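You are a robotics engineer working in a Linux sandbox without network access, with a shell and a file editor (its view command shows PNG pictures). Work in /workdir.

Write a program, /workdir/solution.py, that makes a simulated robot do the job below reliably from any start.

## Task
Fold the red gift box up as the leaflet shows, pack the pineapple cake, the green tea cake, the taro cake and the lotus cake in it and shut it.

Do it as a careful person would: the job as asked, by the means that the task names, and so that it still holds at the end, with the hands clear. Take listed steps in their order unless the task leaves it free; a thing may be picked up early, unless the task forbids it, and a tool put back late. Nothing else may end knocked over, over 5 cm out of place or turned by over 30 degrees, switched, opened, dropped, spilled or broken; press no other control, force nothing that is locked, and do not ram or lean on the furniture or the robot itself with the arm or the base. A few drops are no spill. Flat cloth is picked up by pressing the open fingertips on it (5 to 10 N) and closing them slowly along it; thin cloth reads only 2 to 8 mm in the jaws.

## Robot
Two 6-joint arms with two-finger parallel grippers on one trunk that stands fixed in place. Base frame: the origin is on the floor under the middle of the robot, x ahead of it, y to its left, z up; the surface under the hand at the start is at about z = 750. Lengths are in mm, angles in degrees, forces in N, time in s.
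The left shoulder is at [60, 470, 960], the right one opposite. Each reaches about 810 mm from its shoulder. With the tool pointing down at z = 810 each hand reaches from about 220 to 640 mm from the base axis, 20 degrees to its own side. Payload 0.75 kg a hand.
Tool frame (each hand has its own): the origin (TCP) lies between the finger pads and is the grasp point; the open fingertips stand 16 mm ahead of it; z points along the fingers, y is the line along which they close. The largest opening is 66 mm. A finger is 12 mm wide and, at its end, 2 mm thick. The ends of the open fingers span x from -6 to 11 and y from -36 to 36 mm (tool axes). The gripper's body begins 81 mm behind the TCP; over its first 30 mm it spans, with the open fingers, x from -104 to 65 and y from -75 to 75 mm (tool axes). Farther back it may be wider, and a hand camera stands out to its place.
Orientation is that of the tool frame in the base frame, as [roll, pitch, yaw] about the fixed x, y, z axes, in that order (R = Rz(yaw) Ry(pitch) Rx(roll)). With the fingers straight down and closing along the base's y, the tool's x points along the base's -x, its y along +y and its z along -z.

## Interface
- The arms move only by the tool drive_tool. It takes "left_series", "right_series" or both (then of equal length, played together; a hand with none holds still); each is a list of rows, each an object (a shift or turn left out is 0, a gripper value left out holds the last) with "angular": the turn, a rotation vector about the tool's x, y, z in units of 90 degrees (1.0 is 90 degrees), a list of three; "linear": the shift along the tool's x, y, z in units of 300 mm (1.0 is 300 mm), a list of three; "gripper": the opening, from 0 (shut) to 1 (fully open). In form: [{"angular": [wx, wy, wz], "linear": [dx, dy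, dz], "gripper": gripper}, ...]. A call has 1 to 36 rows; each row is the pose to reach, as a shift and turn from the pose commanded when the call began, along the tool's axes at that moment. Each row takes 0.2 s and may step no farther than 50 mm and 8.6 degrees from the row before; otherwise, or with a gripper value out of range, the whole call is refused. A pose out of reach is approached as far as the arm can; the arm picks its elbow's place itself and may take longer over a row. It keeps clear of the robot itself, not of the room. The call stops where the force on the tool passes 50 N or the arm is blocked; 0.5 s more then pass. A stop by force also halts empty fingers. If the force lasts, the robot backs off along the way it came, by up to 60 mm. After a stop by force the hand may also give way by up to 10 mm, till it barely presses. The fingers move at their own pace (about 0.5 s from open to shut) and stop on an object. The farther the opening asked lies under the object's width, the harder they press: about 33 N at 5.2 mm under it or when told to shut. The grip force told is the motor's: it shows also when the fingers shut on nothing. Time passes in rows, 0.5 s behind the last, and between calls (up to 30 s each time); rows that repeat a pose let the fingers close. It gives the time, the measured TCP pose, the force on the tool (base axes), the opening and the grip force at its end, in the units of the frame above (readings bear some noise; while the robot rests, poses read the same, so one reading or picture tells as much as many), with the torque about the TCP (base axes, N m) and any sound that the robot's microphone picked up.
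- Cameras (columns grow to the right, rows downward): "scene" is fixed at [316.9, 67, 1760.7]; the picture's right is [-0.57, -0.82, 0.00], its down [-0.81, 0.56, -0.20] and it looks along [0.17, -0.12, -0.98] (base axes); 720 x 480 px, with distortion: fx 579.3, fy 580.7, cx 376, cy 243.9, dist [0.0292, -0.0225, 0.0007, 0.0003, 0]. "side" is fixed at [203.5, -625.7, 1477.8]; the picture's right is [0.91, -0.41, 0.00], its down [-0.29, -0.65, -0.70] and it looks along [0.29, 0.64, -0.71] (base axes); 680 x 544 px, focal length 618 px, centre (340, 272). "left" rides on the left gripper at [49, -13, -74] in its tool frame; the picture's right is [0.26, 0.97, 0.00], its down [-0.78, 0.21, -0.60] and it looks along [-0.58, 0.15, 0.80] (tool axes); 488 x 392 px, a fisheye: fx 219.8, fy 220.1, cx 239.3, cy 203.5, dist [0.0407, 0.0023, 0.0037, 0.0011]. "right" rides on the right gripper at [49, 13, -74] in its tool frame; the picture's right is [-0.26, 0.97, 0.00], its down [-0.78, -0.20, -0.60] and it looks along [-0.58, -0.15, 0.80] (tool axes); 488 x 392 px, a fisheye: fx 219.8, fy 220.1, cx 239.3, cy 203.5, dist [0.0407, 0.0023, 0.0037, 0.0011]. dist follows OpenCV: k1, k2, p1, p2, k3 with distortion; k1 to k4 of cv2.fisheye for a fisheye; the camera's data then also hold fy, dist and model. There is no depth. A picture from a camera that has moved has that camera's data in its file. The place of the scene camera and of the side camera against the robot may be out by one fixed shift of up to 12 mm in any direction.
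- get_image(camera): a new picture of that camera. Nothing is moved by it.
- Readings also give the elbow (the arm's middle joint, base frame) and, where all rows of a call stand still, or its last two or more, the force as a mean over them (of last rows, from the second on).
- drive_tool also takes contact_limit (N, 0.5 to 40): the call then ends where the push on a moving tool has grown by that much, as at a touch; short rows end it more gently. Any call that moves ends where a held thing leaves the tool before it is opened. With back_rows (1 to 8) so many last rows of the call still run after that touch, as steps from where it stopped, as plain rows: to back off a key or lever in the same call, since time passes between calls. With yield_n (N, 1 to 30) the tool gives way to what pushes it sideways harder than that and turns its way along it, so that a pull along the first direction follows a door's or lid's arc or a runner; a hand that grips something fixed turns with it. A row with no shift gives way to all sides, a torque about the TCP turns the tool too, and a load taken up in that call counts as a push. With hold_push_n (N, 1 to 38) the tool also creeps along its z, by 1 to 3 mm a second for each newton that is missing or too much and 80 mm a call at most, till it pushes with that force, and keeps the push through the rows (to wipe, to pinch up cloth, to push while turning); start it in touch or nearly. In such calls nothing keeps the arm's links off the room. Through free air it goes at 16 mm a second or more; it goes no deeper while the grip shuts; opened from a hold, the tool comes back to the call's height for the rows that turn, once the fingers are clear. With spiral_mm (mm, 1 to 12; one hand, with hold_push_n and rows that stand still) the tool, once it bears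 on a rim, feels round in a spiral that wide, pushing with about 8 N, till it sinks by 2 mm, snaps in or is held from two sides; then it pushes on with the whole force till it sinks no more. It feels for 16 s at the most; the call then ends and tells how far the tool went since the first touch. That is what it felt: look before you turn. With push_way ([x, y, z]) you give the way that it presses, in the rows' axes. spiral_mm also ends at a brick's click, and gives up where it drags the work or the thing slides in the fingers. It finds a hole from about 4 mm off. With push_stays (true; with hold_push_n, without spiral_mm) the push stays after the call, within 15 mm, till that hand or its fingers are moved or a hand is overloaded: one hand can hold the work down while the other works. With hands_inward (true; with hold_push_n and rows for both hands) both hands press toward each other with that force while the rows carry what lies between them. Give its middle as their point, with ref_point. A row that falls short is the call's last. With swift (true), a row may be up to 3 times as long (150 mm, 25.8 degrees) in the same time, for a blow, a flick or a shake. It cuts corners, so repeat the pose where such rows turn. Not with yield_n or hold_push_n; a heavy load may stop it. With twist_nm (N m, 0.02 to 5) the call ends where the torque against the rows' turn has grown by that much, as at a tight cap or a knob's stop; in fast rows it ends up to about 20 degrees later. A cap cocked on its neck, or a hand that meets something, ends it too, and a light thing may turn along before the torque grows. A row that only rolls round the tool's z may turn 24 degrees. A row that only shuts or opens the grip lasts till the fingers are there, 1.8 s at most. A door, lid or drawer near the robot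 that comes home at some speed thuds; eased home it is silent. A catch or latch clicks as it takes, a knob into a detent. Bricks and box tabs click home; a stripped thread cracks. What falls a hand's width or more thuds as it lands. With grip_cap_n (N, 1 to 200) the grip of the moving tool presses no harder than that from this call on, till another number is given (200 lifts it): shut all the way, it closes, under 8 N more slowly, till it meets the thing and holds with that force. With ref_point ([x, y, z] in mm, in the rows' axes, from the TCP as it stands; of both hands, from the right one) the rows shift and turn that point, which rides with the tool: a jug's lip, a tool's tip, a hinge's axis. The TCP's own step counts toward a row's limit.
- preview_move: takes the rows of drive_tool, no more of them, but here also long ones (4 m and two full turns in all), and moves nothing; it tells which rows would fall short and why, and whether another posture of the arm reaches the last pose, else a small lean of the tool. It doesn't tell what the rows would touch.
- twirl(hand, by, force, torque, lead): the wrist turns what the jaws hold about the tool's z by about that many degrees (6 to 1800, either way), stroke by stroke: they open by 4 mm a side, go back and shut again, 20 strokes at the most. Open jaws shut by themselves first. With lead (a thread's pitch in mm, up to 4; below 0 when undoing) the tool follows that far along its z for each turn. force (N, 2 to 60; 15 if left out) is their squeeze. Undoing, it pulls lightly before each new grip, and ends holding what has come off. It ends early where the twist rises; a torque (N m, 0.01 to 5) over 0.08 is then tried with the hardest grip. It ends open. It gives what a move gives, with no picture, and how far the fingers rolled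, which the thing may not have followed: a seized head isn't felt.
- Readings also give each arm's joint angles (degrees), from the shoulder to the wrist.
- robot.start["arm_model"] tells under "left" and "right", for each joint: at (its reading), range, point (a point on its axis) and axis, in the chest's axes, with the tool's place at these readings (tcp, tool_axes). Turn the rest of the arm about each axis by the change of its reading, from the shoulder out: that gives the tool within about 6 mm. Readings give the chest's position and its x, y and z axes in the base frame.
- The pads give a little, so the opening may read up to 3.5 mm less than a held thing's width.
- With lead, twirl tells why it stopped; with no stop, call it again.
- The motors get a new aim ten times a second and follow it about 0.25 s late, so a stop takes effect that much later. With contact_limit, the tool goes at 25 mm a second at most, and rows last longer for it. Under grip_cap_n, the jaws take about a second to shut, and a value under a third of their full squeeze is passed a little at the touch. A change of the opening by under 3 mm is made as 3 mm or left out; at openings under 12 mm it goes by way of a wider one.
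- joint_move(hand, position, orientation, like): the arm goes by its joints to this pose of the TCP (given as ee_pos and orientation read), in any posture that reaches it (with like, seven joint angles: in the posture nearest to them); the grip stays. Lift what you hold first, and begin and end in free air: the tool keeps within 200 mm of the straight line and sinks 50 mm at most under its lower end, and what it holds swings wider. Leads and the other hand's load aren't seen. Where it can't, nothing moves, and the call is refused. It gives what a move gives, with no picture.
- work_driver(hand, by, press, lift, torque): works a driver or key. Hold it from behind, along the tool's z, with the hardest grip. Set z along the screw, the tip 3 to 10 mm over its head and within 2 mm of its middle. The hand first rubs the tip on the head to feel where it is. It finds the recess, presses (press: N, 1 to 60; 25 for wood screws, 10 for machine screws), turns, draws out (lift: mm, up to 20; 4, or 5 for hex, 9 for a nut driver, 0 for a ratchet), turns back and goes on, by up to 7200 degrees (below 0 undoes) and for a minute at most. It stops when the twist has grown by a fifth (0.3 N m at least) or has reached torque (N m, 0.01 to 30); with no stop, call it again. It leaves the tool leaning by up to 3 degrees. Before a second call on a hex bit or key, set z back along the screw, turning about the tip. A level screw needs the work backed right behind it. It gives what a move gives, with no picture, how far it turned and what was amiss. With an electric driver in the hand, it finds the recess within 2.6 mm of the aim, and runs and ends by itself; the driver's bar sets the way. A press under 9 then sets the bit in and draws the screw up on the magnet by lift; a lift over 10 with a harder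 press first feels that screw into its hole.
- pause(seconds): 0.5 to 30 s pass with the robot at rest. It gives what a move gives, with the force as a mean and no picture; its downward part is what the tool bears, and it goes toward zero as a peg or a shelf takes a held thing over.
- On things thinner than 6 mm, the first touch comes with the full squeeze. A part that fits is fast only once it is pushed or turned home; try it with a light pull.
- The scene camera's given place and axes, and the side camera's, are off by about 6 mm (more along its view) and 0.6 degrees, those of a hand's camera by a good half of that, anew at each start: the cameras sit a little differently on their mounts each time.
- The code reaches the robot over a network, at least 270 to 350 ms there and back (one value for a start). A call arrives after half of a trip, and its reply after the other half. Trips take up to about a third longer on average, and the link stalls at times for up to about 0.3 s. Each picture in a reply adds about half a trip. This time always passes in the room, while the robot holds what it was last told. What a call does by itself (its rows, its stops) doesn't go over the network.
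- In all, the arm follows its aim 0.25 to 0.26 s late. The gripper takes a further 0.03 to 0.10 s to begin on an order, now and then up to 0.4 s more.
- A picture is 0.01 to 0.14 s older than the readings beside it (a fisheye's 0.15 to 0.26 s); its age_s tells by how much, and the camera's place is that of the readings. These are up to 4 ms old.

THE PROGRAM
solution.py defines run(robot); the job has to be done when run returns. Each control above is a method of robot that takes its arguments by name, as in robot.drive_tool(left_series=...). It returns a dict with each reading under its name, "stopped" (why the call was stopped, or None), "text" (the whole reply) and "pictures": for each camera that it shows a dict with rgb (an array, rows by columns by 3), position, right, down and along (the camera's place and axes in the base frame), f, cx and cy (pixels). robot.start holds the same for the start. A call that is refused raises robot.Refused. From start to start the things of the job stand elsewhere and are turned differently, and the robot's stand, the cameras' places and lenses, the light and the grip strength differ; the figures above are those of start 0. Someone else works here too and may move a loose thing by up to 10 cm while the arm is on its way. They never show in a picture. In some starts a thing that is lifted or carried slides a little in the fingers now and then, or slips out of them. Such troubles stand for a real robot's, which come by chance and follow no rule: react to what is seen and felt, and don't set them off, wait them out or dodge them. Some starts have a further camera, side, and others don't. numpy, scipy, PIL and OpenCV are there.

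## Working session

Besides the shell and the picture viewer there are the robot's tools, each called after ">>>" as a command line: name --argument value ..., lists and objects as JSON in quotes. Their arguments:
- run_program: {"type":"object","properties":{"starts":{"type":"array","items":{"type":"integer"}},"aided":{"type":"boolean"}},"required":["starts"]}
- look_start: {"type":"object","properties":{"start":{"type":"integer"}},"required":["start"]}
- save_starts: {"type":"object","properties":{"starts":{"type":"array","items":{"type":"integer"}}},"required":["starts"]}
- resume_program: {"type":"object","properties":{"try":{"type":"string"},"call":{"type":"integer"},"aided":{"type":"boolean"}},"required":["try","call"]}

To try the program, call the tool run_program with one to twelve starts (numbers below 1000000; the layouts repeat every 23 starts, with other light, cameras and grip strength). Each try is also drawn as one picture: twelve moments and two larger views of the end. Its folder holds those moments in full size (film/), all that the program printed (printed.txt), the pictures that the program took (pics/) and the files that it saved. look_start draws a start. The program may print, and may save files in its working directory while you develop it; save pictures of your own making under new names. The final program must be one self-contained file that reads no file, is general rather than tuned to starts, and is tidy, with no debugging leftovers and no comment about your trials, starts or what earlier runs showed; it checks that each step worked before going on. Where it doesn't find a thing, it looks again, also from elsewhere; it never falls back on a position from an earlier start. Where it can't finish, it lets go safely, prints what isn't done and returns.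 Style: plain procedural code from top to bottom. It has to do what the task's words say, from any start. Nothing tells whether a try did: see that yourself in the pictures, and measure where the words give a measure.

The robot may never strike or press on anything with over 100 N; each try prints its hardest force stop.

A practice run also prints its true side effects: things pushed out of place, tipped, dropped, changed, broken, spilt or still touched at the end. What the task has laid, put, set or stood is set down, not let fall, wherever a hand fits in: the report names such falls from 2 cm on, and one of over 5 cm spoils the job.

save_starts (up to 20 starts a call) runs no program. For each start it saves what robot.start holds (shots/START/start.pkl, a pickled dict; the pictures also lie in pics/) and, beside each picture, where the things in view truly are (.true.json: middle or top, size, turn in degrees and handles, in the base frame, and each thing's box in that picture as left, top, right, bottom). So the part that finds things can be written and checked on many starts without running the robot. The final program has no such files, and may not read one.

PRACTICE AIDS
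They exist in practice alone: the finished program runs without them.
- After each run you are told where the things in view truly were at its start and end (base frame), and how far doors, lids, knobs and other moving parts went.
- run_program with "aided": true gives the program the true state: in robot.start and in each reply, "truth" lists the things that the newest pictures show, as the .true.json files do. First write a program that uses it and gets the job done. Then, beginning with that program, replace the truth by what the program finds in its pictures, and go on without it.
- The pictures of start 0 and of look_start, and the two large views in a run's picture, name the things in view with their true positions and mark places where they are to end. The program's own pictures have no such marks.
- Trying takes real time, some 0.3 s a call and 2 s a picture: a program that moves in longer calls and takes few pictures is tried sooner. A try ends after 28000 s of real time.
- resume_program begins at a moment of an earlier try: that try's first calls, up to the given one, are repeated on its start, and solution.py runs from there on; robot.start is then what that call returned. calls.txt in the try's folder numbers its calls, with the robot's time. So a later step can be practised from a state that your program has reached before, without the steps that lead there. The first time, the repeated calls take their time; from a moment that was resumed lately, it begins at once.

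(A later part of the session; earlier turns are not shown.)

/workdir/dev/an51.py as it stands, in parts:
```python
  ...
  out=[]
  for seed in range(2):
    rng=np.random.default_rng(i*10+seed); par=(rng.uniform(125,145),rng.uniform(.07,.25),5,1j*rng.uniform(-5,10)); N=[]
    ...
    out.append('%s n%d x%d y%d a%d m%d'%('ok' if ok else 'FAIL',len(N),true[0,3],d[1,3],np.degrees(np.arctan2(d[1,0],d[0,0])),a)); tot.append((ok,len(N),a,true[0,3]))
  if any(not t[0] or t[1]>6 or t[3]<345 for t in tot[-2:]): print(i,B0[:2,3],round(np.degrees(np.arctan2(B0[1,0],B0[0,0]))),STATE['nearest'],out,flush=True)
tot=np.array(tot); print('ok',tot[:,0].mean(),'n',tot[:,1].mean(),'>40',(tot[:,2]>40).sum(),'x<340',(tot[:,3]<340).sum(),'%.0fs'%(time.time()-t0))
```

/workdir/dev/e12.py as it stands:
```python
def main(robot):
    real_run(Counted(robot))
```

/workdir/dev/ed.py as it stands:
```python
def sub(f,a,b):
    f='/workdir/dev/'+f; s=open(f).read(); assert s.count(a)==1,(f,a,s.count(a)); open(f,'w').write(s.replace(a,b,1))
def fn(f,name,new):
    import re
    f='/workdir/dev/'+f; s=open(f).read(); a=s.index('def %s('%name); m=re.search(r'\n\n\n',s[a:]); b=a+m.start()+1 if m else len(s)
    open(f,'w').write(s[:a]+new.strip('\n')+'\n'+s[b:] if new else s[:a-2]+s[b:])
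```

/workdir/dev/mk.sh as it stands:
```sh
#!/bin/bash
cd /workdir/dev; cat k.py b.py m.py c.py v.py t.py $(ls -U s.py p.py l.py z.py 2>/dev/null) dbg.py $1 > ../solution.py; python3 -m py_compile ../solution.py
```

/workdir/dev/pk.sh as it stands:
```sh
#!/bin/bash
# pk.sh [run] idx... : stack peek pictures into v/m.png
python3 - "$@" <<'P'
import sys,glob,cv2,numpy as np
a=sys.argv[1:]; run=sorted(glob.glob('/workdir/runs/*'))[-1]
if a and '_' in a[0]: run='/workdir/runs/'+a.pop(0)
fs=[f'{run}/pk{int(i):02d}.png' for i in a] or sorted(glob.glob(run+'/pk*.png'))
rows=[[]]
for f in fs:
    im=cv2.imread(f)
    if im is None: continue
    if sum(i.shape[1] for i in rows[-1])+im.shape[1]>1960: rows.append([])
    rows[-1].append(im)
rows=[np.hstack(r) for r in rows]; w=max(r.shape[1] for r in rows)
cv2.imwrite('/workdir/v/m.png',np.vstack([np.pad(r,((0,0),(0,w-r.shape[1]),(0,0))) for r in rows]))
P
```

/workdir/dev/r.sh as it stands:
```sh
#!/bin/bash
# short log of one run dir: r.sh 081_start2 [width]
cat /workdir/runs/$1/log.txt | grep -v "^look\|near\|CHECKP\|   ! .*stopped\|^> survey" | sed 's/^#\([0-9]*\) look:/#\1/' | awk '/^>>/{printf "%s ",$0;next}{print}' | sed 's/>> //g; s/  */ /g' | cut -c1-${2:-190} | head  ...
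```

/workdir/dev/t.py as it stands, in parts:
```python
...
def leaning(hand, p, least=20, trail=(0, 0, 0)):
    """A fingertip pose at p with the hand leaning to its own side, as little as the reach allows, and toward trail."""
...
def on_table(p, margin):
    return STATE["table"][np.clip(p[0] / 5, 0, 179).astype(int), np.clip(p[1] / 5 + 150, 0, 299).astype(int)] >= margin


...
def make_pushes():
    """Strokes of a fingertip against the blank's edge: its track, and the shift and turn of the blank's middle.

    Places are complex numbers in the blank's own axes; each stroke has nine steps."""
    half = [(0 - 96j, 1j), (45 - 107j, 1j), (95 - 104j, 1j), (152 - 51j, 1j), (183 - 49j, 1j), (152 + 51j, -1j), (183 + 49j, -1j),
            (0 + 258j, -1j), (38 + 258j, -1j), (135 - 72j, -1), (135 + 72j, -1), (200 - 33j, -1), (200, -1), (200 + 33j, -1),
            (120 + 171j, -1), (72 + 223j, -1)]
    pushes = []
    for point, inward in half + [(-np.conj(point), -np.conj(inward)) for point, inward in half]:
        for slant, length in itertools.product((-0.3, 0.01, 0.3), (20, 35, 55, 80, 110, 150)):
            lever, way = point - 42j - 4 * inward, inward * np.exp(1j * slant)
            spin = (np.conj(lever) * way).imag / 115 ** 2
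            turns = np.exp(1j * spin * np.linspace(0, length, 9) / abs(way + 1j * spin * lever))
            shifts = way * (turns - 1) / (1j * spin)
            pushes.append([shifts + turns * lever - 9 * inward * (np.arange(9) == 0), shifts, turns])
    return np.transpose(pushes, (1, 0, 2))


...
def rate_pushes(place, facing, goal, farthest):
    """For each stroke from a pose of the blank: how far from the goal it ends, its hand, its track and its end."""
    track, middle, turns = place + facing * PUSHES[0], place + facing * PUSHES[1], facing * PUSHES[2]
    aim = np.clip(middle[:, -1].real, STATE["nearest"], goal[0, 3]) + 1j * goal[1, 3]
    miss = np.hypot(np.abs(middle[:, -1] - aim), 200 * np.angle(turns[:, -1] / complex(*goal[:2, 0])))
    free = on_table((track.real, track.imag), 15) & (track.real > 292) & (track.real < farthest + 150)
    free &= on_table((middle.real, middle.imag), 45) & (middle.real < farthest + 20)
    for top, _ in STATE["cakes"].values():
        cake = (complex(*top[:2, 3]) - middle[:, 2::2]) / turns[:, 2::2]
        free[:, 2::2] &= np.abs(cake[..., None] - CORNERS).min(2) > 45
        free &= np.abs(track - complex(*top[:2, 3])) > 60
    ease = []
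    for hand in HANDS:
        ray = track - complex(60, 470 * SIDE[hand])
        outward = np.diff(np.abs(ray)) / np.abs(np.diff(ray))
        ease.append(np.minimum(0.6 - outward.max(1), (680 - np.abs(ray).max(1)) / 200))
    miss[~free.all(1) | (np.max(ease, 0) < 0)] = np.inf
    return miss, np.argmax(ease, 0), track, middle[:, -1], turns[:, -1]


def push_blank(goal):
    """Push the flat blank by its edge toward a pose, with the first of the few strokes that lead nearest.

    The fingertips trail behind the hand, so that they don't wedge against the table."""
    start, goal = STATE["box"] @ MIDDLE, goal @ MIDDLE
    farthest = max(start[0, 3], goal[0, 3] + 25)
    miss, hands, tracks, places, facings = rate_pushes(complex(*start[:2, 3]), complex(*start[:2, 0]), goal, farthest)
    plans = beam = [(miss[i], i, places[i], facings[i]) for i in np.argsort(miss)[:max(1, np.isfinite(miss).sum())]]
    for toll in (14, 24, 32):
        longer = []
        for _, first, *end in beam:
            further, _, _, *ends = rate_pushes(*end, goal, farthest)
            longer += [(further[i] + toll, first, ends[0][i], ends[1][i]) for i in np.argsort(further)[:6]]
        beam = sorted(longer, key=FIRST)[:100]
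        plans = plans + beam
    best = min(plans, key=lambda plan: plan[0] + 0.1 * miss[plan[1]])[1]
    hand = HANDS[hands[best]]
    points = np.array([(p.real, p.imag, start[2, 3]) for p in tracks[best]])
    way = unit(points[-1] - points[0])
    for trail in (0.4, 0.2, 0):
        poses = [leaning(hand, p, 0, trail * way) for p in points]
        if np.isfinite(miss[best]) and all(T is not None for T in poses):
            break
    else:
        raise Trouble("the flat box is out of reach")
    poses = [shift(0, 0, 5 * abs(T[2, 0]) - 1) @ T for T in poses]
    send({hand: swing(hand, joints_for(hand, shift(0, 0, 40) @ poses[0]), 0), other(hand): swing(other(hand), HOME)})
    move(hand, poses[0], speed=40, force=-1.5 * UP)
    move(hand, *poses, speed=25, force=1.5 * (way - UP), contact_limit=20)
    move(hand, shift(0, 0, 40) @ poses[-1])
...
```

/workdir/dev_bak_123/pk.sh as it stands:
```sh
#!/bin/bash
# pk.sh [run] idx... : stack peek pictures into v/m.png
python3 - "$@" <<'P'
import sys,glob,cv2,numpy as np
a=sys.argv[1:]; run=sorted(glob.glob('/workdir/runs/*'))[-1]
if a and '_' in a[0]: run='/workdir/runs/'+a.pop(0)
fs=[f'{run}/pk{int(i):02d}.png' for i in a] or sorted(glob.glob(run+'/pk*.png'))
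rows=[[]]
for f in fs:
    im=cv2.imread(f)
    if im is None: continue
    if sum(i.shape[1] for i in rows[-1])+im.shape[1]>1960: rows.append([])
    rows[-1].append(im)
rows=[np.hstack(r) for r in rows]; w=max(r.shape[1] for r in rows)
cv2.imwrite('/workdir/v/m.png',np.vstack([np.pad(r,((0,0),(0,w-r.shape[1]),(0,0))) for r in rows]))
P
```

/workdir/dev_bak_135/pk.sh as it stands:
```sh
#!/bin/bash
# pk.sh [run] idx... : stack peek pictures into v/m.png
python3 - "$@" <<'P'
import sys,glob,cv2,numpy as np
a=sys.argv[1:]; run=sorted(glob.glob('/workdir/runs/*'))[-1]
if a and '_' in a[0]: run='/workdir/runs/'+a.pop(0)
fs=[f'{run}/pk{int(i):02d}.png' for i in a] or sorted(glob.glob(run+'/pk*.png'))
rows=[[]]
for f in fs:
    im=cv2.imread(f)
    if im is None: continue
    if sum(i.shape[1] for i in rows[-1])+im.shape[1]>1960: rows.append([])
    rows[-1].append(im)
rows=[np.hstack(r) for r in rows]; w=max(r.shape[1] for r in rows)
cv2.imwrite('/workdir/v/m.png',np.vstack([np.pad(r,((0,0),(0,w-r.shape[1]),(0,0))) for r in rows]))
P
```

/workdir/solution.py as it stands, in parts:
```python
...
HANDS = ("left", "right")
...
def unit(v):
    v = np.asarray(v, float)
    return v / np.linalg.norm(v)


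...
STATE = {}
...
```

```bash
cd /workdir/dev; cp t.py t_v3.py; cat > /tmp/ed1.py <<'E'
from ed import *
sub('t.py','(-0.3, 0.01, 0.3)','(-0.12, 0.01, 0.12)')
sub('t.py','115 ** 2','135 ** 2')
sub('t.py','''    miss = np.hypot(np.abs(middle[:, -1] - aim), 200 * np.angle(turns[:, -1] / complex(*goal[:2, 0])))
''','''    miss = np.hypot(np.abs(middle[:, -1] - aim), 200 * np.angle(turns[:, -1] / complex(*goal[:2, 0])))
    miss += KN * np.maximum(0, STATE["nearest"] - MARG - middle[:, -1].real)
''')
sub('t.py','''    best = min(plans, key=lambda plan: plan[0] + 0.1 * miss[plan[1]])[1]
    hand = HANDS[hands[best]]
    points = np.array([(p.real, p.imag, start[2, 3]) for p in tracks[best]])
    way = unit(points[-1] - points[0])
    for trail in (0.4, 0.2, 0):
        poses = [leaning(hand, p, 0, trail * way) for p in points]
''','''    strokes = list(dict.fromkeys(plan[1] for plan in sorted(plans, key=lambda plan: plan[0] + KF * miss[plan[1]])))
    for best, trail in itertools.product(strokes[:12], (0.4, 0.2, 0)):
        hand = HANDS[hands[best]]
        points = np.array([(p.real, p.imag, start[2, 3]) for p in tracks[best]])
        way = unit(points[-1] - points[0])
        poses = [leaning(hand, p, 0, trail * way) for p in points]
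''')
E
PYTHONPATH=. python3 /tmp/ed1.py; ./mk.sh e12.py
sed -i 's/range(2):/range(3):/; s/tot\[-2:\]/tot[-3:]/; s/t\[1\]>6 or t\[3\]<345/t[1]>9 or t[3]<325/' an51.py
v(){ (cat ../solution.py | sed "$3"; echo "$2") > /tmp/v$1.py; python3 an51.py /tmp/v$1.py > /tmp/o$1 2>&1; }
export OMP_NUM_THREADS=1 OPENBLAS_NUM_THREADS=1
(v 0 "KN,MARG,KF=2,0,0.1" ""; v 2 "KN,MARG,KF=2,0,0.1" "s/goal\[0, 3\] + 25)/goal[0, 3] + 60)/") & (v 1 "KN,MARG,KF=2,10,0.3" ""; v 3 "KN,MARG,KF=0,0,0.1" "s/goal\[0, 3\] + 25)/goal[0, 3] + 60)/"); wait; tail -n 12 /tmp/o[0-3]
```

```text
==> /tmp/o0 <==
18 [437.  -1.] 57 362 ['ok n10 x356 y33 a1 m34', 'ok n3 x364 y-3 a0 m4', 'ok n3 x376 y0 a3 m12']
20 [533.  -2.] 87 382 ['FAIL n7 x381 y60 a23 m101', 'FAIL n6 x377 y59 a17 m85', 'ok n6 x395 y0 a-1 m5']
ok 0.9710144927536232 n 3.927536231884058 >40 2 x<340 1 117s

==> /tmp/o1 <==
13 [399. -41.] 28 362 ['FAIL n17 x301 y-71 a-5 m95', 'FAIL n15 x299 y88 a27 m143', 'ok n4 x343 y22 a2 m30']
18 [437.  -1.] 57 362 ['ok n11 x360 y-7 a13 m46', 'ok n3 x364 y-3 a0 m4', 'ok n3 x376 y0 a3 m12']
20 [533.  -2.] 87 382 ['FAIL n5 x380 y58 a23 m99', 'FAIL n5 x384 y61 a31 m125', 'ok n13 x359 y23 a-11 m52']
ok 0.9420289855072463 n 4.318840579710145 >40 7 x<340 3 125s

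==> /tmp/o2 <==
6 [ 400. -163.] -56 362 ['FAIL n17 x346 y-98 a-10 m106', 'ok n4 x357 y0 a-4 m16', 'FAIL n17 x348 y-87 a-18 m109']
20 [533.  -2.] 87 382 ['ok n6 x369 y15 a1 m20', 'FAIL n5 x373 y63 a11 m76', 'ok n6 x395 y0 a-1 m5']
ok 0.9565217391304348 n 3.898550724637681 >40 3 x<340 0 119s

==> /tmp/o3 <==
6 [ 400. -163.] -56 362 ['FAIL n8 x282 y-85 a-8 m120', 'ok n4 x353 y5 a2 m13', 'ok n7 x329 y17 a-1 m37']
15 [284. -51.] -125 362 ['ok n13 x305 y-5 a0 m56', 'ok n7 x331 y7 a0 m31', 'ok n10 x317 y-10 a-1 m46']
19 [295. -14.] -82 362 ['ok n5 x371 y-2 a1 m12', 'FAIL n17 x285 y8 a-4 m78', 'ok n9 x320 y-4 a-3 m43']
20 [533.  -2.] 87 382 ['ok n4 x383 y2 a1 m4', 'FAIL n5 x377 y39 a16 m70', 'FAIL n4 x367 y44 a-18 m78']
ok 0.9420289855072463 n 4.057971014492754 >40 7 x<340 14 128s
```

```bash
cd /workdir/dev; cat > /tmp/ed1.py <<'E'
from ed import *
sub('t.py','''    miss += KN * np.maximum(0, STATE["nearest"] - MARG - middle[:, -1].real)
''','''    miss += 2 * np.maximum(0, STATE["nearest"] - middle[:, -1].real)
''')
sub('t.py','KF * miss','0.1 * miss')
sub('t.py','on_table((middle.real, middle.imag), 45) &','on_table((middle.real, middle.imag), np.linspace(15, 45, 9)) &')
E
PYTHONPATH=. python3 /tmp/ed1.py; ./mk.sh e12.py
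v(){ (cat ../solution.py | sed "$3"; echo "$2") > /tmp/v$1.py; python3 an51.py /tmp/v$1.py > /tmp/o$1 2>&1; }
export OMP_NUM_THREADS=1 OPENBLAS_NUM_THREADS=1; sed -i 's/range(3):/range(5):/; s/tot\[-3:\]/tot[-5:]/' an51.py
(v 0 "" "") & (v 1 "" "s/(14, 24, 32)/(10, 18, 25)/"); wait; tail -n 12 /tmp/o[01]; ./r.sh 167_start1032 230
```

```text
==> /tmp/o0 <==
18 [437.  -1.] 57 362 ['ok n10 x356 y33 a1 m34', 'ok n3 x364 y-3 a0 m4', 'ok n3 x376 y0 a3 m12', 'ok n4 x364 y8 a1 m10', 'ok n4 x360 y10 a-3 m15']
20 [533.  -2.] 87 382 ['FAIL n7 x381 y60 a23 m101', 'FAIL n6 x377 y59 a17 m85', 'ok n6 x395 y0 a-1 m5', 'ok n6 x386 y12 a-1 m13', 'ok n9 x379 y0 a0 m4']
21 [356.  37.] -89 362 ['ok n6 x365 y15 a0 m15', 'ok n8 x339 y-9 a8 m38', 'ok n5 x368 y0 a-1 m3', 'ok n12 x322 y-1 a8 m49', 'ok n5 x364 y-2 a1 m6']
ok 0.9826086956521739 n 3.991304347826087 >40 3 x<340 2 198s

==> /tmp/o1 <==
0 [452. -95.] 48 362 ['ok n3 x364 y1 a4 m14', 'ok n10 x346 y-1 a-3 m19', 'ok n3 x368 y-2 a0 m3', 'ok n2 x387 y-5 a8 m29', 'ok n3 x351 y15 a1 m18']
18 [437.  -1.] 57 362 ['ok n11 x360 y9 a2 m12', 'ok n3 x364 y-3 a0 m4', 'ok n3 x376 y0 a3 m12', 'ok n4 x364 y8 a1 m10', 'ok n4 x360 y10 a-3 m15']
20 [533.  -2.] 87 382 ['FAIL n8 x383 y71 a26 m115', 'FAIL n6 x377 y59 a17 m85', 'ok n6 x395 y0 a-1 m5', 'ok n6 x386 y12 a-1 m13', 'ok n9 x379 y0 a0 m4']
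ok 0.9826086956521739 n 4.078260869565217 >40 2 x<340 1 206s
2 find_blank 44 clear_bench found (14s, 18 pics) p[608. 271.] err [-0.1 -2.9] -1 g[453. 363.] err [1.8 0.2] -1 t[ 396. -221.] err [-3.2 -4.7] 0 l[ 686. -217.] err [13.6 4.7] -2 
69 park taro 83 place_blank #0 | box 533 -2 757 87 t0
89 drag_blank #1 | box 417 -10 758 45 t0
100 drag_blank #2 | box 413 -29 758 10 t0
111 drag_blank #3 | box 410 -31 758 3 t0
122 raise_wall front 122 raise_lid left #4 lid=27 | box 410 -31 758 3 t0
138 lift_front_wall right #5 front=34 lid=21 | box 408 -29 758 4 t0
154 press_front_wall right #6 fear+=-33 fear-=-33 front=79 | box 409 -28 758 4 t0
167 raise_wall back 167 press_back_wall left #7 back=78 bear+=-33 bear-=-33 lid=-46 | box 409 -28 758 4 t0
184 fold_ears left + 184 turn_box #8 bear+=-25 | box 402 4 758 90 t0
201 work_ears left #9 bear+=85 fear+=80 | box 401 3 758 89 t0
217 fold_ears right - 217 work_ears right #10 bear-=84 fear-=78 | box 401 3 757 89 t0
233 fold_side left + 233 work_side left + #11 inner+=12 top+=4 | box 401 3 757 89 t0
250 work_side left + #12 inner+=13 outer+=50 top+=10 | box 401 3 757 89 t0
262 work_side left + w 8.4 ! 293 right hand out of reach, approached as far as the arm can: row 1 (row 1: the arm can't take that pose from this posture; short by 0.0 mm and 4.0 degrees)
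 ! 315 heard: click, click
#13 bear+=89 inner+=88 outer+=89 top+=91 | box 395 2 757 89 t0
334 work_side left + w 8.4 ! 361 right hand out of reach, approached as far as the arm can: row 1 (row 1: the arm can't take that pose from this posture; short by 0.0 mm and 3.0 degrees)
#14 bear-=78 fear-=63 | box 388 3 757 88 t0
413 turn_box #15 | box 406 5 757 90 t0
426 work_side left + w 8.4 ! 453 right hand out of reach, approached as far as the arm can: row 1 (row 1: the arm can't take that pose from this posture; short by 0.0 mm and 3.0 degrees)
#16 bear-=65 fear-=60 | box 402 9 757 89 t0
506 work_side left + w 8.4 ! 533 right hand out of reach, approached as far as the arm can: row 1 (row 1: the arm can't take that pose from this posture; short by 0.0 mm and 3.0 degrees)
#17 | box 396 10 757 89 t0
588 work_side left + w 8.4 #18 bear-=31 | box 391 13 757 88 t0
667 turn_box #19 | box 406 6 757 90 t0
680 work_side left + w 8.4 ! 707 right hand out of reach, approached as far as the arm can: row 1 (row 1: the arm can't take that pose from this posture; short by 0.0 mm and 3.0 degrees)
#20 bear-=28 inner+=97 top+=83 | box 404 8 757 90 t0
762 work_side left + w 8.4 #21 bear-=25 top+=81 | box 398 8 757 90 t0
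TROUBLE a side wall doesn't click in ['fold_side:1791']
#22 trouble: | box 398 8 757 90 t0
Not done: roll the left side wall in; roll the right side wa
```

```bash
cd /workdir/dev; cat s.py
```

```text
# ---------------------------------------------------------------- folding

def other(hand):
    return HANDS[hand == "left"]


def go(hand, T, grip=None):
    """Swing the hand through the air to a pose."""
    send({hand: swing(hand, joints_for(hand, T), grip)})


def touching(hand, point, tilt, box=None):
    """The fingertips at a point in the box's frame, with the hand leaning to its own side."""
    T = leaning(hand, apply(STATE["box"] if box is None else box, point), tilt)
    if T is None:
        raise Trouble("the box is out of reach")
    return T


def hold(hand, u, v, tilt=25):
    """Press the card onto the table with the shut fingertips."""
    T = touching(hand, [u, v, CARD + 1.5], tilt)
    go(hand, shift(0, 0, 80) @ T, 0)
    send({hand: route(hand, [shift(0, 0, 10) @ T]) + route(hand, [T], 25) + route(hand, [T], force=-23 * UP)})


def let_go(hand, height=80):
    send({hand: route(hand, [ARM[hand]["aim"]]) + route(hand, [shift(0, 0, height) @ ARM[hand]["aim"]])})


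def step_back(hand):
    if ARM[hand]["aim"][2, 3] < STATE["box"][2, 3] + 80:
        let_go(hand)
    send({hand: swing(hand, HOME, 66)})


def crease(name, along=0.0):
    """Frame on the table under a crease of the flat blank, with x toward the flap's free edge."""
    _, axis, sense, at, _ = PANELS[name]
    return STATE["box"] @ (level(at, along, 0, np.pi * (sense > 0)) if axis else level(along, at, 0, sense * np.pi / 2))


def beside(frame, x, z, tilt, grip=0):
    """The hand, leaning away from a crease by tilt, with the inner edge of its lower fingertip at x, z."""
    T = frame @ shift(x, 0, z) @ turn(1, np.radians(tilt)) @ shift(-grip / 2, 0, 0)
    return T @ pose(axes(-UP, [0, -np.sign(frame[0, 1]), 0]), np.zeros(3))


def pry(hand, frame, length, angle):
    """Lift a flap that lies flat: a fingertip presses on its cut edge and carries that round the crease.

    The other hand, which holds the box down, leans against that push."""
    def play(stops):
        send({hand: [(command_for(hand, beside(frame, x, z, 9, 66), force), 66) for x, z, force in stops],
              holder: [(command_for(holder, ARM[holder]["aim"], -0.75 * (force @ out) * out - 24 * UP), 0) for _, _, force in stops]})

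    out, push, holder = frame[:3, 0], 9 + 200 / length, other(hand)
    go(hand, beside(frame, length + 3, 60, 9, 66), 66)
    move(hand, beside(frame, length + 3, 8, 9, 66))
    settle(hand)
    move(hand, beside(frame, length + 3, -1.5, 9, 66), speed=20, force=-3 * UP)
    for depth in (0, 0.7, 1.4, 2):
        play(3 * [(length - depth, depth - 1.5, -push * out - 2 * UP)])
        if (tip_pose(hand) - beside(frame, length, 0, 9, 66))[:3, 3] @ out < 1:
            break
    stops = [(length - x, z, -push * out - press * UP) for x, z, press in np.linspace((depth, depth - 1.5, 2), (2, 3, 0), 8)]
    for a in np.radians(angle) * np.array([0.07, 0.13, 0.22, 0.33, 0.46, 0.6, 0.74, 0.88, 1, 1]):
        c, s, radius = np.cos(a), np.sin(a), length - np.interp(a, [0, 0.2, 0.5, 1.1], [2, 3.5, 3.5, 1])
        stops.append((radius * c, radius * s, -(push - 1) * (c * out + s * UP) + min(200, 1000 * a) / length * (c * UP - s * out)))
    play(stops + [((length + gap) * c, (length + gap) * s, 0 * UP) for gap in (7, 15)])
    let_go(hand, 40)


def push_over(frame, length, angle):
    """Where the shut fingertips keep a flap at an angle: under its edge at first, then on its face."""
    tilt = np.interp(angle, [30, 80], [45, 30])
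    a, t = np.radians(angle), np.radians(tilt)
    under = np.clip((100 - tilt - angle) / 30, 0, 1)
    x, z = np.array([np.cos(a), np.sin(a)]) * (length - 10 * (1 - under)) + 3 * np.array([np.sin(a), -0.6 * np.cos(a)])
    return beside(frame, x - 14 * under * np.sin(t) + 3 * under, max(2.5, z + CARD / 2 - 14 * under * np.cos(t)), tilt)


def scoop(hand, frame, length, start, end):
    """Get the fingertips under a flap that is off the table, push it up and over to an angle, and ease it back."""
    out, rows = frame[:3, 0], []
    T = shift(*(22 * out)) @ push_over(frame, length, start - 3)
    go(hand, shift(0, 0, 60) @ T, 0)
    move(hand, T)
    settle(hand, 2)
    for a in np.linspace(start, end, 22):
        push = np.interp(a, [30, 140, 170], [160, 220, 480]) / length * (np.cos(np.radians(a)) * UP - np.sin(np.radians(a)) * out)
        rows.append((command_for(hand, push_over(frame, length, a), push - np.interp(a, [30, 70], [200, 0]) / length * out), 0))
    send({hand: 2 * rows[:1] + rows + rows[-1:]})
    move(hand, *[push_over(frame, length, a) for a in np.linspace(end, 0.4 * end, 8)])
    move(hand, ARM[hand]["aim"] @ shift(0, 0, -60))


def pinching(name, point, way, **folds):
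    """The fingertips on either face of a panel at a point of it, having come from its edge along way."""
    T = STATE["box"] @ panel_frames({**STATE["folds"], **folds})[name] @ shift(*point, CARD / 2)
    z = T[:3, :2] @ way
    x = np.cross(T[:3, 2], z)
    return pose(axes(z, -x * np.sign(x[0])), T[:3, 3])


def press_back_wall(hand, s):
    """Work the back wall up and right over, with the lid as its lever."""
    def at(back, slope):
        return pinching("lid", (0, 183), (0, -1), back=back, lid=slope - back)

    back = STATE["folds"]["back"]
    slope = back + STATE["folds"]["lid"]
    T = at(back, max(slope, 38))
    outside, inside = (pose(T[:3, :3], pinching("lid", (0, v), (0, -1))[:3, 3]) for v in (285, 245))
    hold(other(hand), 40 * s, -14, 15)
    go(hand, shift(0, 0, 60) @ outside, 66)
    move(hand, outside, inside, T)
    move(hand, grip=0)
    path = [(back, max(slope, 38))] + [step for step in ((45, 55), (70, 55), (120, 48), (170, 62)) if back < step[0]]
    rows = []
    for a in np.linspace(back, 172, 23):
        push = np.interp(a, [0, 60, 140, 170], [2, 7, 8, 13]) * (np.cos(np.radians(a)) * UP - np.sin(np.radians(a)) * STATE["box"][:3, 1])
        rows.append((command_for(hand, at(a, np.interp(a, *zip(*path))), push), 0))
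    send({hand: rows + rows[-1:]})
    move(hand, *[at(a, np.interp(a, [90, 170], [40, 62])) for a in np.linspace(172, 90, 8)])
    move(hand, grip=66)
    move(hand, ARM[hand]["aim"] @ shift(0, 0, -110))
    let_go(other(hand))


def lift_front_wall(hand, s):
    """Press the raised lid down, which tips the rest of the light blank up; take the front wall there, and crease it."""
    presser, folds = other(hand), STATE["folds"]
    lids = [panel_frames({name: share * angle for name, angle in folds.items()})["lid"] for share in np.linspace(1.3, 0.15, 6)]
    path = [touching(presser, apply(lid, [0, 180, CARD]), 15) for lid in lids]
    arc = [pinching("front", (28 * s, -84), (0, 1), front=a) for a in np.linspace(35, 85, 6)]
    T = pose(arc[0][:3, :3], apply(STATE["box"], [28 * s, -76, 2.4 * (folds["back"] + folds["lid"])]))
    send({presser: swing(presser, joints_for(presser, shift(0, 0, 30) @ path[0]), 0), hand: swing(hand, joints_for(hand, T @ shift(0, 0, -80)), 66)})
    move(presser, *path, speed=40)
    move(hand, T)
    move(hand, grip=0)
    move(presser, *path[::-1], shift(0, 0, 60) @ path[0])
    move(hand, *arc, speed=60, force=-4 * UP)
    move(hand, *arc[::-1])
    release(hand)


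def raise_lid(hand):
    """Crease the lid so that it stays off the table."""
    hold(other(hand), 0, 75)
    if STATE["folds"]["lid"] < 4:
        pry(hand, crease("lid"), 151, 70)
    else:
        scoop(hand, crease("lid"), 151, STATE["folds"]["lid"], 75)
    let_go(other(hand))


def press_front_wall(hand, s):
    hold(other(hand), 28 * s, 22, 40)
    scoop(hand, crease("front", 28 * s), 53, STATE["folds"]["front"], 165)
    let_go(other(hand))


def turn_box(goal):
    """Take the box by its front wall, drawing that upright, and slide it round on the table to a pose."""
    start = STATE["box"] @ shift(0, -34 * np.cos(np.radians(STATE["folds"]["front"])), 0)
    angle = untwist(inv(start) @ goal)[5]
    path = [shift(*(t * (goal - start)[:3, 3])) @ start @ turn(2, t * angle) for t in np.linspace(0, 1, 13)]
    choices = []
    for hand, u, slant, flip in itertools.product(HANDS, (0, -30, 30), (0, -0.25, 0.25, -0.5, 0.5), (1, -1)):
        grasp = pose(axes([slant, 0.035, -1], [flip, 0, 0]), [u, -54.7, 21.5])
        if all(reachable(hand, T @ grasp @ shift(0, 0, z)) for T in path for z in (3, -70)):
            wrist = max(abs(joints_for(hand, T @ grasp)[5]) for T in path)
            choices.append((abs(u) / 60 + abs(slant) + wrist, hand, grasp))
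    if not choices:
        raise Trouble("the box can't be turned from here")
    hand, grasp = min(choices, key=FIRST)[1:]
    go(hand, start @ grasp @ shift(0, 0, -70), 36)
    move(hand, start @ grasp)
    move(hand, grip=0)
    slide_box(hand, grasp, path)
    release(hand)


def fold_ear(hand, name):
    """Sweep an ear of a standing wall inward with the fingertips, far enough that it stays square."""
    s, end = -PANELS[name][2], 1 if name[0] == "b" else -1
    toward = -STATE["box"][0, :3]

    def at(angle, radius=38):
        F = panel_frames({**STATE["folds"], name: angle})[name]
        p = apply(F, [s * (85 + radius), end * 69, -np.interp(angle, [0, 90], [8, 4])])
        lean = [-s * np.interp(angle, [30, 130], [0.8, 0.5]), end * np.interp(angle, [70, 150], [0, 0.35]), -1]
        return tool([p[0], p[1], 14], lean, toward), STATE["box"][:3, :3] @ F[:3, 2]

    start = STATE["folds"][name] - 25
    go(hand, at(start, 65)[0] @ shift(0, 0, -90), 0)
    move(hand, at(start, 65)[0], at(start)[0])
    rows = []
    for angle in np.linspace(start, 152, 24):
        T, push = at(angle)
        rows.append((command_for(hand, T, 2 * push), 0))
    send({hand: rows})
    move(hand, at(140)[0], at(120)[0], at(100)[0], shift(0, 0, 70) @ at(90)[0])
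    STATE["folds"][name] = 88


def rolling(hand, n, keys):
    """Commands that lead the inner fingertip over the inner wall. Keys: fold angles, place on it, tilt, opening and forces."""
    s = -PANELS["outer" + n][2]
    frame = crease("outer" + n, 20)
    rows = []
    for A, B in zip(keys, keys[1:]):
        for outer, top, inner, radius, off, tilt, grip, push, drag in np.linspace(A, B, 7)[1:]:
            F = panel_frames({**FLAT, "outer" + n: outer, "top" + n: top, "inner" + n: inner})["inner" + n]
            x, _, z = apply(inv(frame) @ STATE["box"] @ F, [s * (148 + radius), 0, -off])
            rows.append((command_for(hand, beside(frame, x, z, tilt, -grip), (STATE["box"] @ F)[:3, :3] @ [s * drag, 0, push]), grip))
    return rows


def raise_side(hand, n):
    """Get the shut fingertips well under a side's lifted end, and push the side up against the ears."""
    frame = crease("outer" + n, 20)
    go(hand, beside(frame, 125, 80, 45), 0)
    move(hand, beside(frame, 125, 18, 45))
    keys = 2 * [[STATE["folds"][name + n] for name in ("outer", "top", "inner")] + [45, 6, 45, 0, 0, 0]]
    keys += [[8, 6, 44, 26, 2, 45, 0, 2, 0], [45, 10, 46, 24, 2, 35, 0, 2, 0], [92, 12, 55, 28, 2, 20, 0, 2, 0],
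             [92, 15, 70, 32, 2, 20, 0, 2, 0], [40, 8, 30, 32, 8, 35, 0, 0, 0]]
    send({hand: rolling(hand, n, keys)})
    move(hand, ARM[hand]["aim"] @ shift(0, 0, -50))


def lift_side(hand, n):
    """Take a side whose inner wall stands steeply by that wall, and draw it up against the ears."""
    def at(*angles):
        return pinching("inner" + n, (176 * SIDE[hand], 20), (-SIDE[hand], 0), **dict(zip(names, angles)))

    names = [name + n for name in ("outer", "top", "inner")]
    outer, top, inner = (STATE["folds"][name] for name in names)
    start = np.array([outer, top, max(inner, 46 - outer - top)])
    go(hand, shift(0, 0, 40) @ at(*start) @ shift(0, 0, -50), 50)
    move(hand, at(*start) @ shift(0, 0, -40), at(*start))
    move(hand, grip=0)
    move(hand, *[at(*angles) for angles in np.linspace(start, (92, 0, 0), 10)], speed=60, force=2 * UP)
    move(hand, at(70, 0, 15), at(46, 0, 28), speed=60)
    release(hand, 50)


def roll_side(hand, n, held=True):
    """One finger rolls a side's inner wall over the ears while the other scoops its outer wall upright; then they squeeze."""
    outer = STATE["folds"]["outer" + n]
    go(hand, beside(crease("outer" + n, 20), 135, 80, 45), 44)
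    rows = rolling(hand, n, [
        [outer, 0, 90 - outer, 45, 65, 45, 44, 0, 0], [outer, 0, 90 - outer, 20, 35, 45, 44, 0, 0],
        [outer, 0, 90 - outer, 20, 2, 45, 44, 0, 0], [75, 5, 55, 12, 2, 52, 52, 2, 0], [88, 12, 62, 22, 2, 52, 50, 2, 1],
        [90, 15, 80, 32, 2, 30, 42, 2, 1], [90, 20, 110, 40, 1, 10, 40, 2, 0], [90, 40, 120, 40, 0, 5, 24, 2, 2],
        [90, 55, 120, 40, 0, 0, 12, 0, 2]])
    send({hand: rows[:11]})
    if not held:
        hold_ears(other(hand), "+-"[n == "+"])
    send({hand: rows[11:]})
    move(hand, grip=0)
    if not 7 < STATE["reply"][hand + "_grip_width"] < 24:
        raise Trouble("the side wall isn't in the fingers")
    STATE["folds"].update({name + n: 90 for name in ("outer", "top", "inner", "fear", "bear")})


def tip_side(hand, n, grasp, angle, press, **options):
    """Tip the jaws that squeeze a side wall: inward they draw its inner wall down, outward they lift it."""
    corner, a = crease("outer" + n) @ shift(0, 0, 54), np.radians(angle)
    T = corner @ turn(1, -a) @ shift(-22 * np.sin(a), 0, 0) @ inv(corner) @ STATE["box"] @ grasp
    move(hand, T if reachable(hand, T) else ARM[hand]["aim"], speed=25, force=-press * UP, **options)


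def way_round(hand, grasp, press):
    """Poses by which the hand can slide the box round till the other hand reaches a pose on it."""
    start, side, path = STATE["box"], SIDE[hand], []
    for angle in np.radians(range(0, 170, 8)):
        T = shift(min(1, angle) * (max(365, STATE["bench"][0, 3] - 30) - start[0, 3]), 0, 0) @ start @ turn(2, -side * angle)
        aside = next((y for y in range(0, 200, 5) if reachable(hand, shift(3, side * (y - 3), 3) @ T @ grasp)), 200)
        path.append(shift(0, side * aside, 0) @ T)
        if reachable(other(hand), shift(12, 12 * side, -6) @ path[-1] @ press):
            return path
    raise Trouble("the side wall can't be turned to the other hand")


def slide_box(hand, grasp, path):
    move(hand, *[shift(0, 0, 1) @ T @ grasp for T in path], speed=90)
    settle(hand, 2)
    STATE["box"] = path[-1]


def press_fold(hand, n, grasp):
    """Turn the squeezed side wall toward the other arm, which lays its fingers on the wall's top and presses it home."""
    press = pose(axes([-0.79 * SIDE[hand], 0.43, -0.43], -UP), [82 * SIDE[hand], -37, 67]) @ shift(0, 0, 10)
    presser, path = other(hand), way_round(hand, grasp, press)
    slide_box(hand, grasp, path)
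    tip_side(hand, n, grasp, 13, 6)
    T = STATE["box"] @ press
    aside = shift(0, 60 * SIDE[presser], 10) @ T @ shift(0, 0, -25)
    go(presser, aside, 0)
    move(presser, shift(0, 0, 10) @ T)
    settle(presser)
    for push, grip, squeeze, pull in ((15, 0, 14, 6), (28, 0, 10, 6), (30, 15, 10, 0), (36, 0, 200, 22), (38, 15, 200, 0), (40, 0, 200, 22)):
        if not STATE["heard"]:
            move(presser, T, speed=25, force=-push * UP)
            tip_side(hand, n, grasp, 13, pull, grip=grip, grip_cap_n=squeeze)
    grasp[2, 3] = (tip_pose(hand) - STATE["box"])[2, 3] + 1
    if STATE["heard"]:
        move(hand, grip=28)
        move(presser, force=-30 * UP)
    move(presser, T)
    move(presser, shift(0, 0, 10) @ T, aside)
    send({presser: swing(presser, HOME, 66)})
    tip_side(hand, n, grasp, 0, 0)
    move(hand, grip=0, grip_cap_n=16)
    slide_box(hand, grasp, path[::-1])


def latch_side(hand, n):
    """Rock the squeezed side wall till its tabs stand over their slots and click in; where that fails, press them in."""
    def rock(*stops):
        for angle, press in stops:
            if not STATE["heard"]:
                tip_side(hand, n, grasp, angle, press)
        if STATE["heard"]:
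            move(hand, grip=40)
        tip_side(hand, n, grasp, 0, 0)

    helper, grasp = other(hand), inv(STATE["box"]) @ ARM[hand]["aim"]
    grasp[::2, 3] = 85 * SIDE[hand], (tip_pose(hand) - STATE["box"])[2, 3]
    rock((8, 10), (-3, 0), (8, 14), (14, 15), (19, 16), (23, 16))
    if not STATE["heard"] and STATE["folds"]["outer" + "+-"[n == "+"]] < 80:
        spread_walls(helper)
        step_back(helper)
        rock((8, 14), (14, 15), (19, 16), (23, 16))
    if not STATE["heard"]:
        press_fold(hand, n, grasp)
    if not STATE["heard"]:
        hold(helper, -38 * SIDE[hand], -18, 20)
    release(hand, 60)
    step_back(helper)


def press_tops():
    """Lay the fingers across the tops of both side walls and press them home."""
    poses = {hand: tool([80 * s, 0, 63], [-0.87 * s, 0, -0.5], -UP) @ shift(0, 0, 14) for hand, s in SIDE.items()}
    send({hand: swing(hand, joints_for(hand, shift(0, 0, 30) @ T), 0) for hand, T in poses.items()})
    send({hand: route(hand, [T], 30) + route(hand, [T], force=-15 * UP) + 3 * route(hand, [T], force=-31 * UP)[-1:] for hand, T in poses.items()})
    send({hand: route(hand, [T]) + route(hand, [shift(0, 0, 40) @ T]) for hand, T in poses.items()})


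def bring(goal):
    """Take the finished tray between the fingertips of both hands, and slide it to a pose."""
    def rows(hand, box, u, z, push):
        return route(hand, [touching(hand, [u * SIDE[hand], 0, z], 40, box)], 60, force=-push * SIDE[hand] * box[:3, 0])

    start = STATE["box"]
    send({hand: swing(hand, joints_for(hand, touching(hand, [125 * SIDE[hand], 0, 60], 40)), 0) for hand in HANDS})
    for stop in ((start, 100, 25, 0), (start, 90, 25, 0), (start, 90, 25, 7), (blend(start, goal, 0.5), 90, 25, 7), (goal, 90, 25, 7),
                 (goal, 92, 25, 0), (goal, 125, 45, 0)):
        send({hand: rows(hand, *stop) for hand in HANDS})
    STATE["box"] = goal


def hold_ears(hand, n):
    """Press a fingertip on the slope of each ear, which draws the ears' walls in till the ears meet the floor, and holds the box."""
    def at(share):
        goal = {"front": 96, "back": 96, "fear" + n: 93, "bear" + n: 93}
        frames = panel_frames({name: now + share * (goal.get(name, now) - now) for name, now in folds.items()})
        a, b = (apply(frames[ear + n], [121 * SIDE[hand], v, CARD / 2]) for ear, v in (("fear", -96.6), ("bear", 96.6)))
        T = tool((a + b) / 2, np.cross(b - a, [1, 0, -0.18 * SIDE[hand]]), np.cross(UP, b - a) * SIDE[hand])
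        return T, min(np.linalg.norm(b - a) - 4, 66)

    folds = STATE["folds"]
    folds.update({ear + n: min(folds[ear + n] - 2, 82) for ear in ("fear", "bear")})
    folds["front"] = folds["back"] = (folds["front"] + folds["back"]) / 2
    T, grip = at(0)
    go(hand, shift(0, 0, 50) @ T, grip)
    move(hand, shift(0, 0, 6) @ T)
    settle(hand)
    move(hand, T, speed=20, force=-3 * UP)
    push = -2.5 * SIDE[hand] * STATE["box"][:3, 0] - 14 * UP
    send({hand: [(command_for(hand, T, push), grip) for T, grip in map(at, np.r_[0, np.linspace(0, 1, 12), 1, 1])]})
    folds.update(front=87, back=87)


def spread_walls(hand):
    """Open the fingers on the floor, so that their backs ease out a wall that leans in under the side wall's top."""
    T = tool([38 * SIDE[hand], 0, CARD + 2], [-0.27 * SIDE[hand], 0, -1], -SIDE[hand] * AHEAD)
    let_go(hand, 22)
    move(hand, shift(0, 0, 58) @ T, shift(0, 0, 8) @ T, grip=24)
    settle(hand)
    move(hand, T, speed=25, force=-3 * UP)
    move(hand, force=-15 * UP)
    move(hand, grip=63, force=-15 * UP)
    move(hand, grip=24)


def square_walls(hand, n):
    """One hand holds its side upright, which steadies the box and guides the ears there, while the other takes hold of the far ears."""
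    def at(outer):
        return pinching("outer" + n, (131 * SIDE[hand], 0), (-SIDE[hand], 0), **{"outer" + n: outer})

    tips = at(STATE["folds"]["outer" + n])[:3, 3]
    edge = pinching("inner" + n, (199 * SIDE[hand], 0), (-SIDE[hand], 0))[:3, 3]
    T = pose(axes(tips - edge, -AHEAD), tips)
    go(hand, T @ shift(0, 0, -100), 50)
    move(hand, T)
    move(hand, grip=0)
    move(hand, at(70), at(80), at(86), speed=50, force=-5 * UP)
    hold_ears(other(hand), "+-"[n == "+"])
    move(hand, grip=44)
    move(hand, at(75) @ shift(0, 0, -20), T @ shift(0, 0, -85))


def release(hand, grip=30):
    move(hand, grip=grip)
    move(hand, ARM[hand]["aim"] @ shift(0, 0, -65), grip_cap_n=200)
```

```bash
cd /workdir/dev; grep -A1 "^look" /workdir/runs/167_start1032/log.txt | grep -v '^--' | sed -n 23,34p | cut -c1-260; cat v.py; ./pk.sh 167_start1032 12 13 14
```

```text
look 0.85 (1s) box [402.5   0.3 756.3] 89.0 moved [-0.4 -0.1 -0.1] back=68 bear+=88 bear-=89 fear+=83 fear-=80 front=74 inner+=12 lid=-37 outer+=7 tuck=-2
#11 look: inner+=12 top+=4 | box 401 3 757 89 t0
look 0.85 (1s) box [402.   -0.2 756.3] 89.1 moved [-0.5  0.5  0.1] back=65 bear+=88 bear-=88 fear+=83 fear-=78 front=69 inner+=23 lid=-38 outer+=51 tuck=-2
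#12 look: inner+=13 outer+=50 top+=10 | box 401 3 757 89 t0
look 0.82 (1s) box [396.1  -0.1 756.3] 88.1 moved [ 0.   5.9 -0.9] back=86 bear+=85 bear-=83 fear+=84 fear-=77 front=89 inner+=82 lid=-37 outer+=75 top+=90 tuck=-2
#13 look: bear+=89 inner+=88 outer+=89 top+=91 | box 395 2 757 89 t0
look 0.79 (1s) box [390.2   0.1 756.3] 87.6 moved [ 0.   5.9 -0.5] back=86 bear+=83 bear-=80 fear+=84 fear-=69 front=90 inner+=88 lid=-35 outer+=77 top+=35 tuck=-2
#14 look: bear-=78 fear-=63 | box 388 3 757 88 t0
look 0.83 (0s) box [407.    2.  756.3] 89.2 moved [ 2.   0.  -0.8] back=86 bear+=82 bear-=80 fear+=84 fear-=64 front=90 inner+=89 lid=-44 outer+=77 top+=35 tuck=-2
#15 look:  | box 406 5 757 90 t0
look 0.84 (1s) box [402.9   5.8 756.3] 88.8 moved [ 3.8  4.1 -0.4] back=86 bear+=84 bear-=78 fear+=83 fear-=59 front=90 inner+=67 lid=-44 outer+=78 top+=35 tuck=-2
#16 look: bear-=65 fear-=60 | box 402 9 757 89 t0


def votes(pic):
    """+1 where the picture shows red card, -1 where it shows the table, 0 elsewhere; at half size."""
    if "votes" not in pic:
        red, even = redness(pic)
        pic["votes"] = np.where(red > 0.22, 1, np.where(even[..., 1] > 0.5, -1, 0)).astype(np.float32)[::2, ::2]
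    return pic["votes"]


OUTLINES = {name: np.vstack([np.linspace(a, b, 1 + int(np.linalg.norm(np.subtract(b, a)) / 30), endpoint=False)
                             for a, b in zip(panel[4], panel[4][1:] + panel[4][:1])]) for name, panel in PANELS.items()}


def overlap(pics, box, folds):
    """How well the model covers the red in the pictures, and no table."""
    frames = panel_frames(folds)
    points = np.vstack([apply(box @ frames[name], np.c_[P, np.full(len(P), CARD / 2)]) for name, P in OUTLINES.items()])
    cuts = np.cumsum([len(P) for P in OUTLINES.values()])[:-1]
    score = 0.0
    for pic in pics:
        mask = np.zeros(votes(pic).shape, np.uint8)
        for part in np.split(np.round(project(pic, apply(inv(pic["pose"]), points)) * 4).astype(np.int32), cuts):
            cv2.fillPoly(mask, [part], 1, shift=3)
        score += votes(pic)[mask > 0].sum() / max((votes(pic) > 0).sum(), 1000)
    return score / len(pics)


def fit_edges(pics, box, folds, names):
    """Refine the box's place and the named folds on the card's outline."""
    folds = dict(folds)
    spread = np.r_[10, 10, 0.1, [8.0] * len(names)]
    for reach in (8, 5, 3):
        marks = []
        for pic in pics:
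            panel, P, pixels, normals, _ = silhouette(pic, inv(pic["pose"]) @ box, folds)
            gap = find_edges(pic, pixels, normals, reach) if len(P) else np.zeros(0)
            seen = np.isfinite(gap)
            index = [list(PANELS).index(name) for name in panel[seen]]
            marks.append((pic, index, np.c_[P[seen], np.ones(seen.sum())], normals[seen], (pixels + normals * gap[:, None])[seen]))

        def misses(x):
            x = x * spread
            frames = np.array(list(panel_frames({**folds, **{n: folds[n] + d for n, d in zip(names, x[3:])}}).values()))
            return np.concatenate([np.sum((project(pic, np.einsum("nij,nj->ni", (inv(pic["pose"]) @ box @ level(x[0], x[1], 0, x[2]) @ frames)[index], P))
                                           - goal) * normals, 1) for pic, index, P, normals, goal in marks])

        x = np.zeros(len(spread))
        first = misses(x)
        J = np.array([misses(step) - first for step in 1e-3 * np.eye(len(x))]).T / 1e-3
        for _ in range(6):
            weight = 1 / (1 + (4 * (first + J @ x) / reach) ** 2)
            firmness = 0.25 * J.T @ (J * weight[:, None]) + np.eye(len(x))
            x = -np.linalg.solve(firmness, 0.25 * J.T @ (weight * first))
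        x = x * spread
        box = box @ level(x[0], x[1], 0, x[2])
        folds.update({n: folds[n] + d for n, d in zip(names, x[3:])})
    return box, folds


RANGES = {"front": (0, 108), "back": (0, 108), "lid": (-84, 96), "tuck": (-48, 108), "outer": (0, 96), "top": (0, 96),
          "inner": (0, 96), "fear": (-60, 108), "bear": (-60, 108), "wing": (-24, 108)}


def climb(pics, box, folds, step):
    """Shift and turn the model by steps for as long as it fits the better for it."""
    for _ in range(12):
        tries = [box] + [box @ level(x, y, 0, w / 150) for x, y, w in step * np.vstack([np.eye(3), -np.eye(3)])]
        best = np.argmax([overlap(pics, T, folds) for T in tries])
        if best == 0:
            break
        box = tries[best]
    return box


def fit_box(pics, box, groups):
    """Bring the model into line with the pictures; each group names folds that are searched for together."""
    def search(names, ranges):
        old, trust = [folds[name] for name in names], [5e-4 if name == "tuck" else 2e-5 for name in names]
        best = max(itertools.product(*ranges),
                   key=lambda new: overlap(pics, box, {**folds, **dict(zip(names, new))}) - np.abs(np.subtract(new, old)) @ trust)
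        folds.update(zip(names, best))

    folds = dict(STATE["folds"])
    for step in (12, 6, 3):
        for names in map(str.split, groups):
            if step > 3:
                search(names, [np.arange(*RANGES[name.strip("+-")], 6.0 * len(names)) for name in names])
            else:
                search(names[-1:], [np.arange(*RANGES[names[-1].strip("+-")], 4.0)])
            if step < 12:
                search(names, [folds[name] + np.arange(-6, 7, 3) for name in names])
        box = climb(pics, box, folds, step)
    box, folds = fit_edges(pics, box, folds, sorted(STATE["loose"]))
    return overlap(pics, box, folds), box, folds


def update_box(pics, groups):
    """Fit the box where it should be; if it fits poorly there, search for it all round."""
    STATE["loose"].update(*map(str.split, groups))
    fit = fit_box(pics, STATE["box"], groups)
    if fit[0] < 0.78:
        folds = STATE["folds"]
        starts = [climb(pics, climb(pics, STATE["box"] @ turn(2, yaw), folds, 48), folds, 24) for yaw in np.radians(range(0, 360, 30))]
        starts.sort(key=lambda T: -overlap(pics, T, folds))
        elsewhere = max((fit_box(pics, T, groups) for T in starts[:3]), key=FIRST)
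        if elsewhere[0] > fit[0] + 0.02:
            fit = elsewhere
    STATE["box"], STATE["folds"] = fit[1:]
    return fit[0]
```

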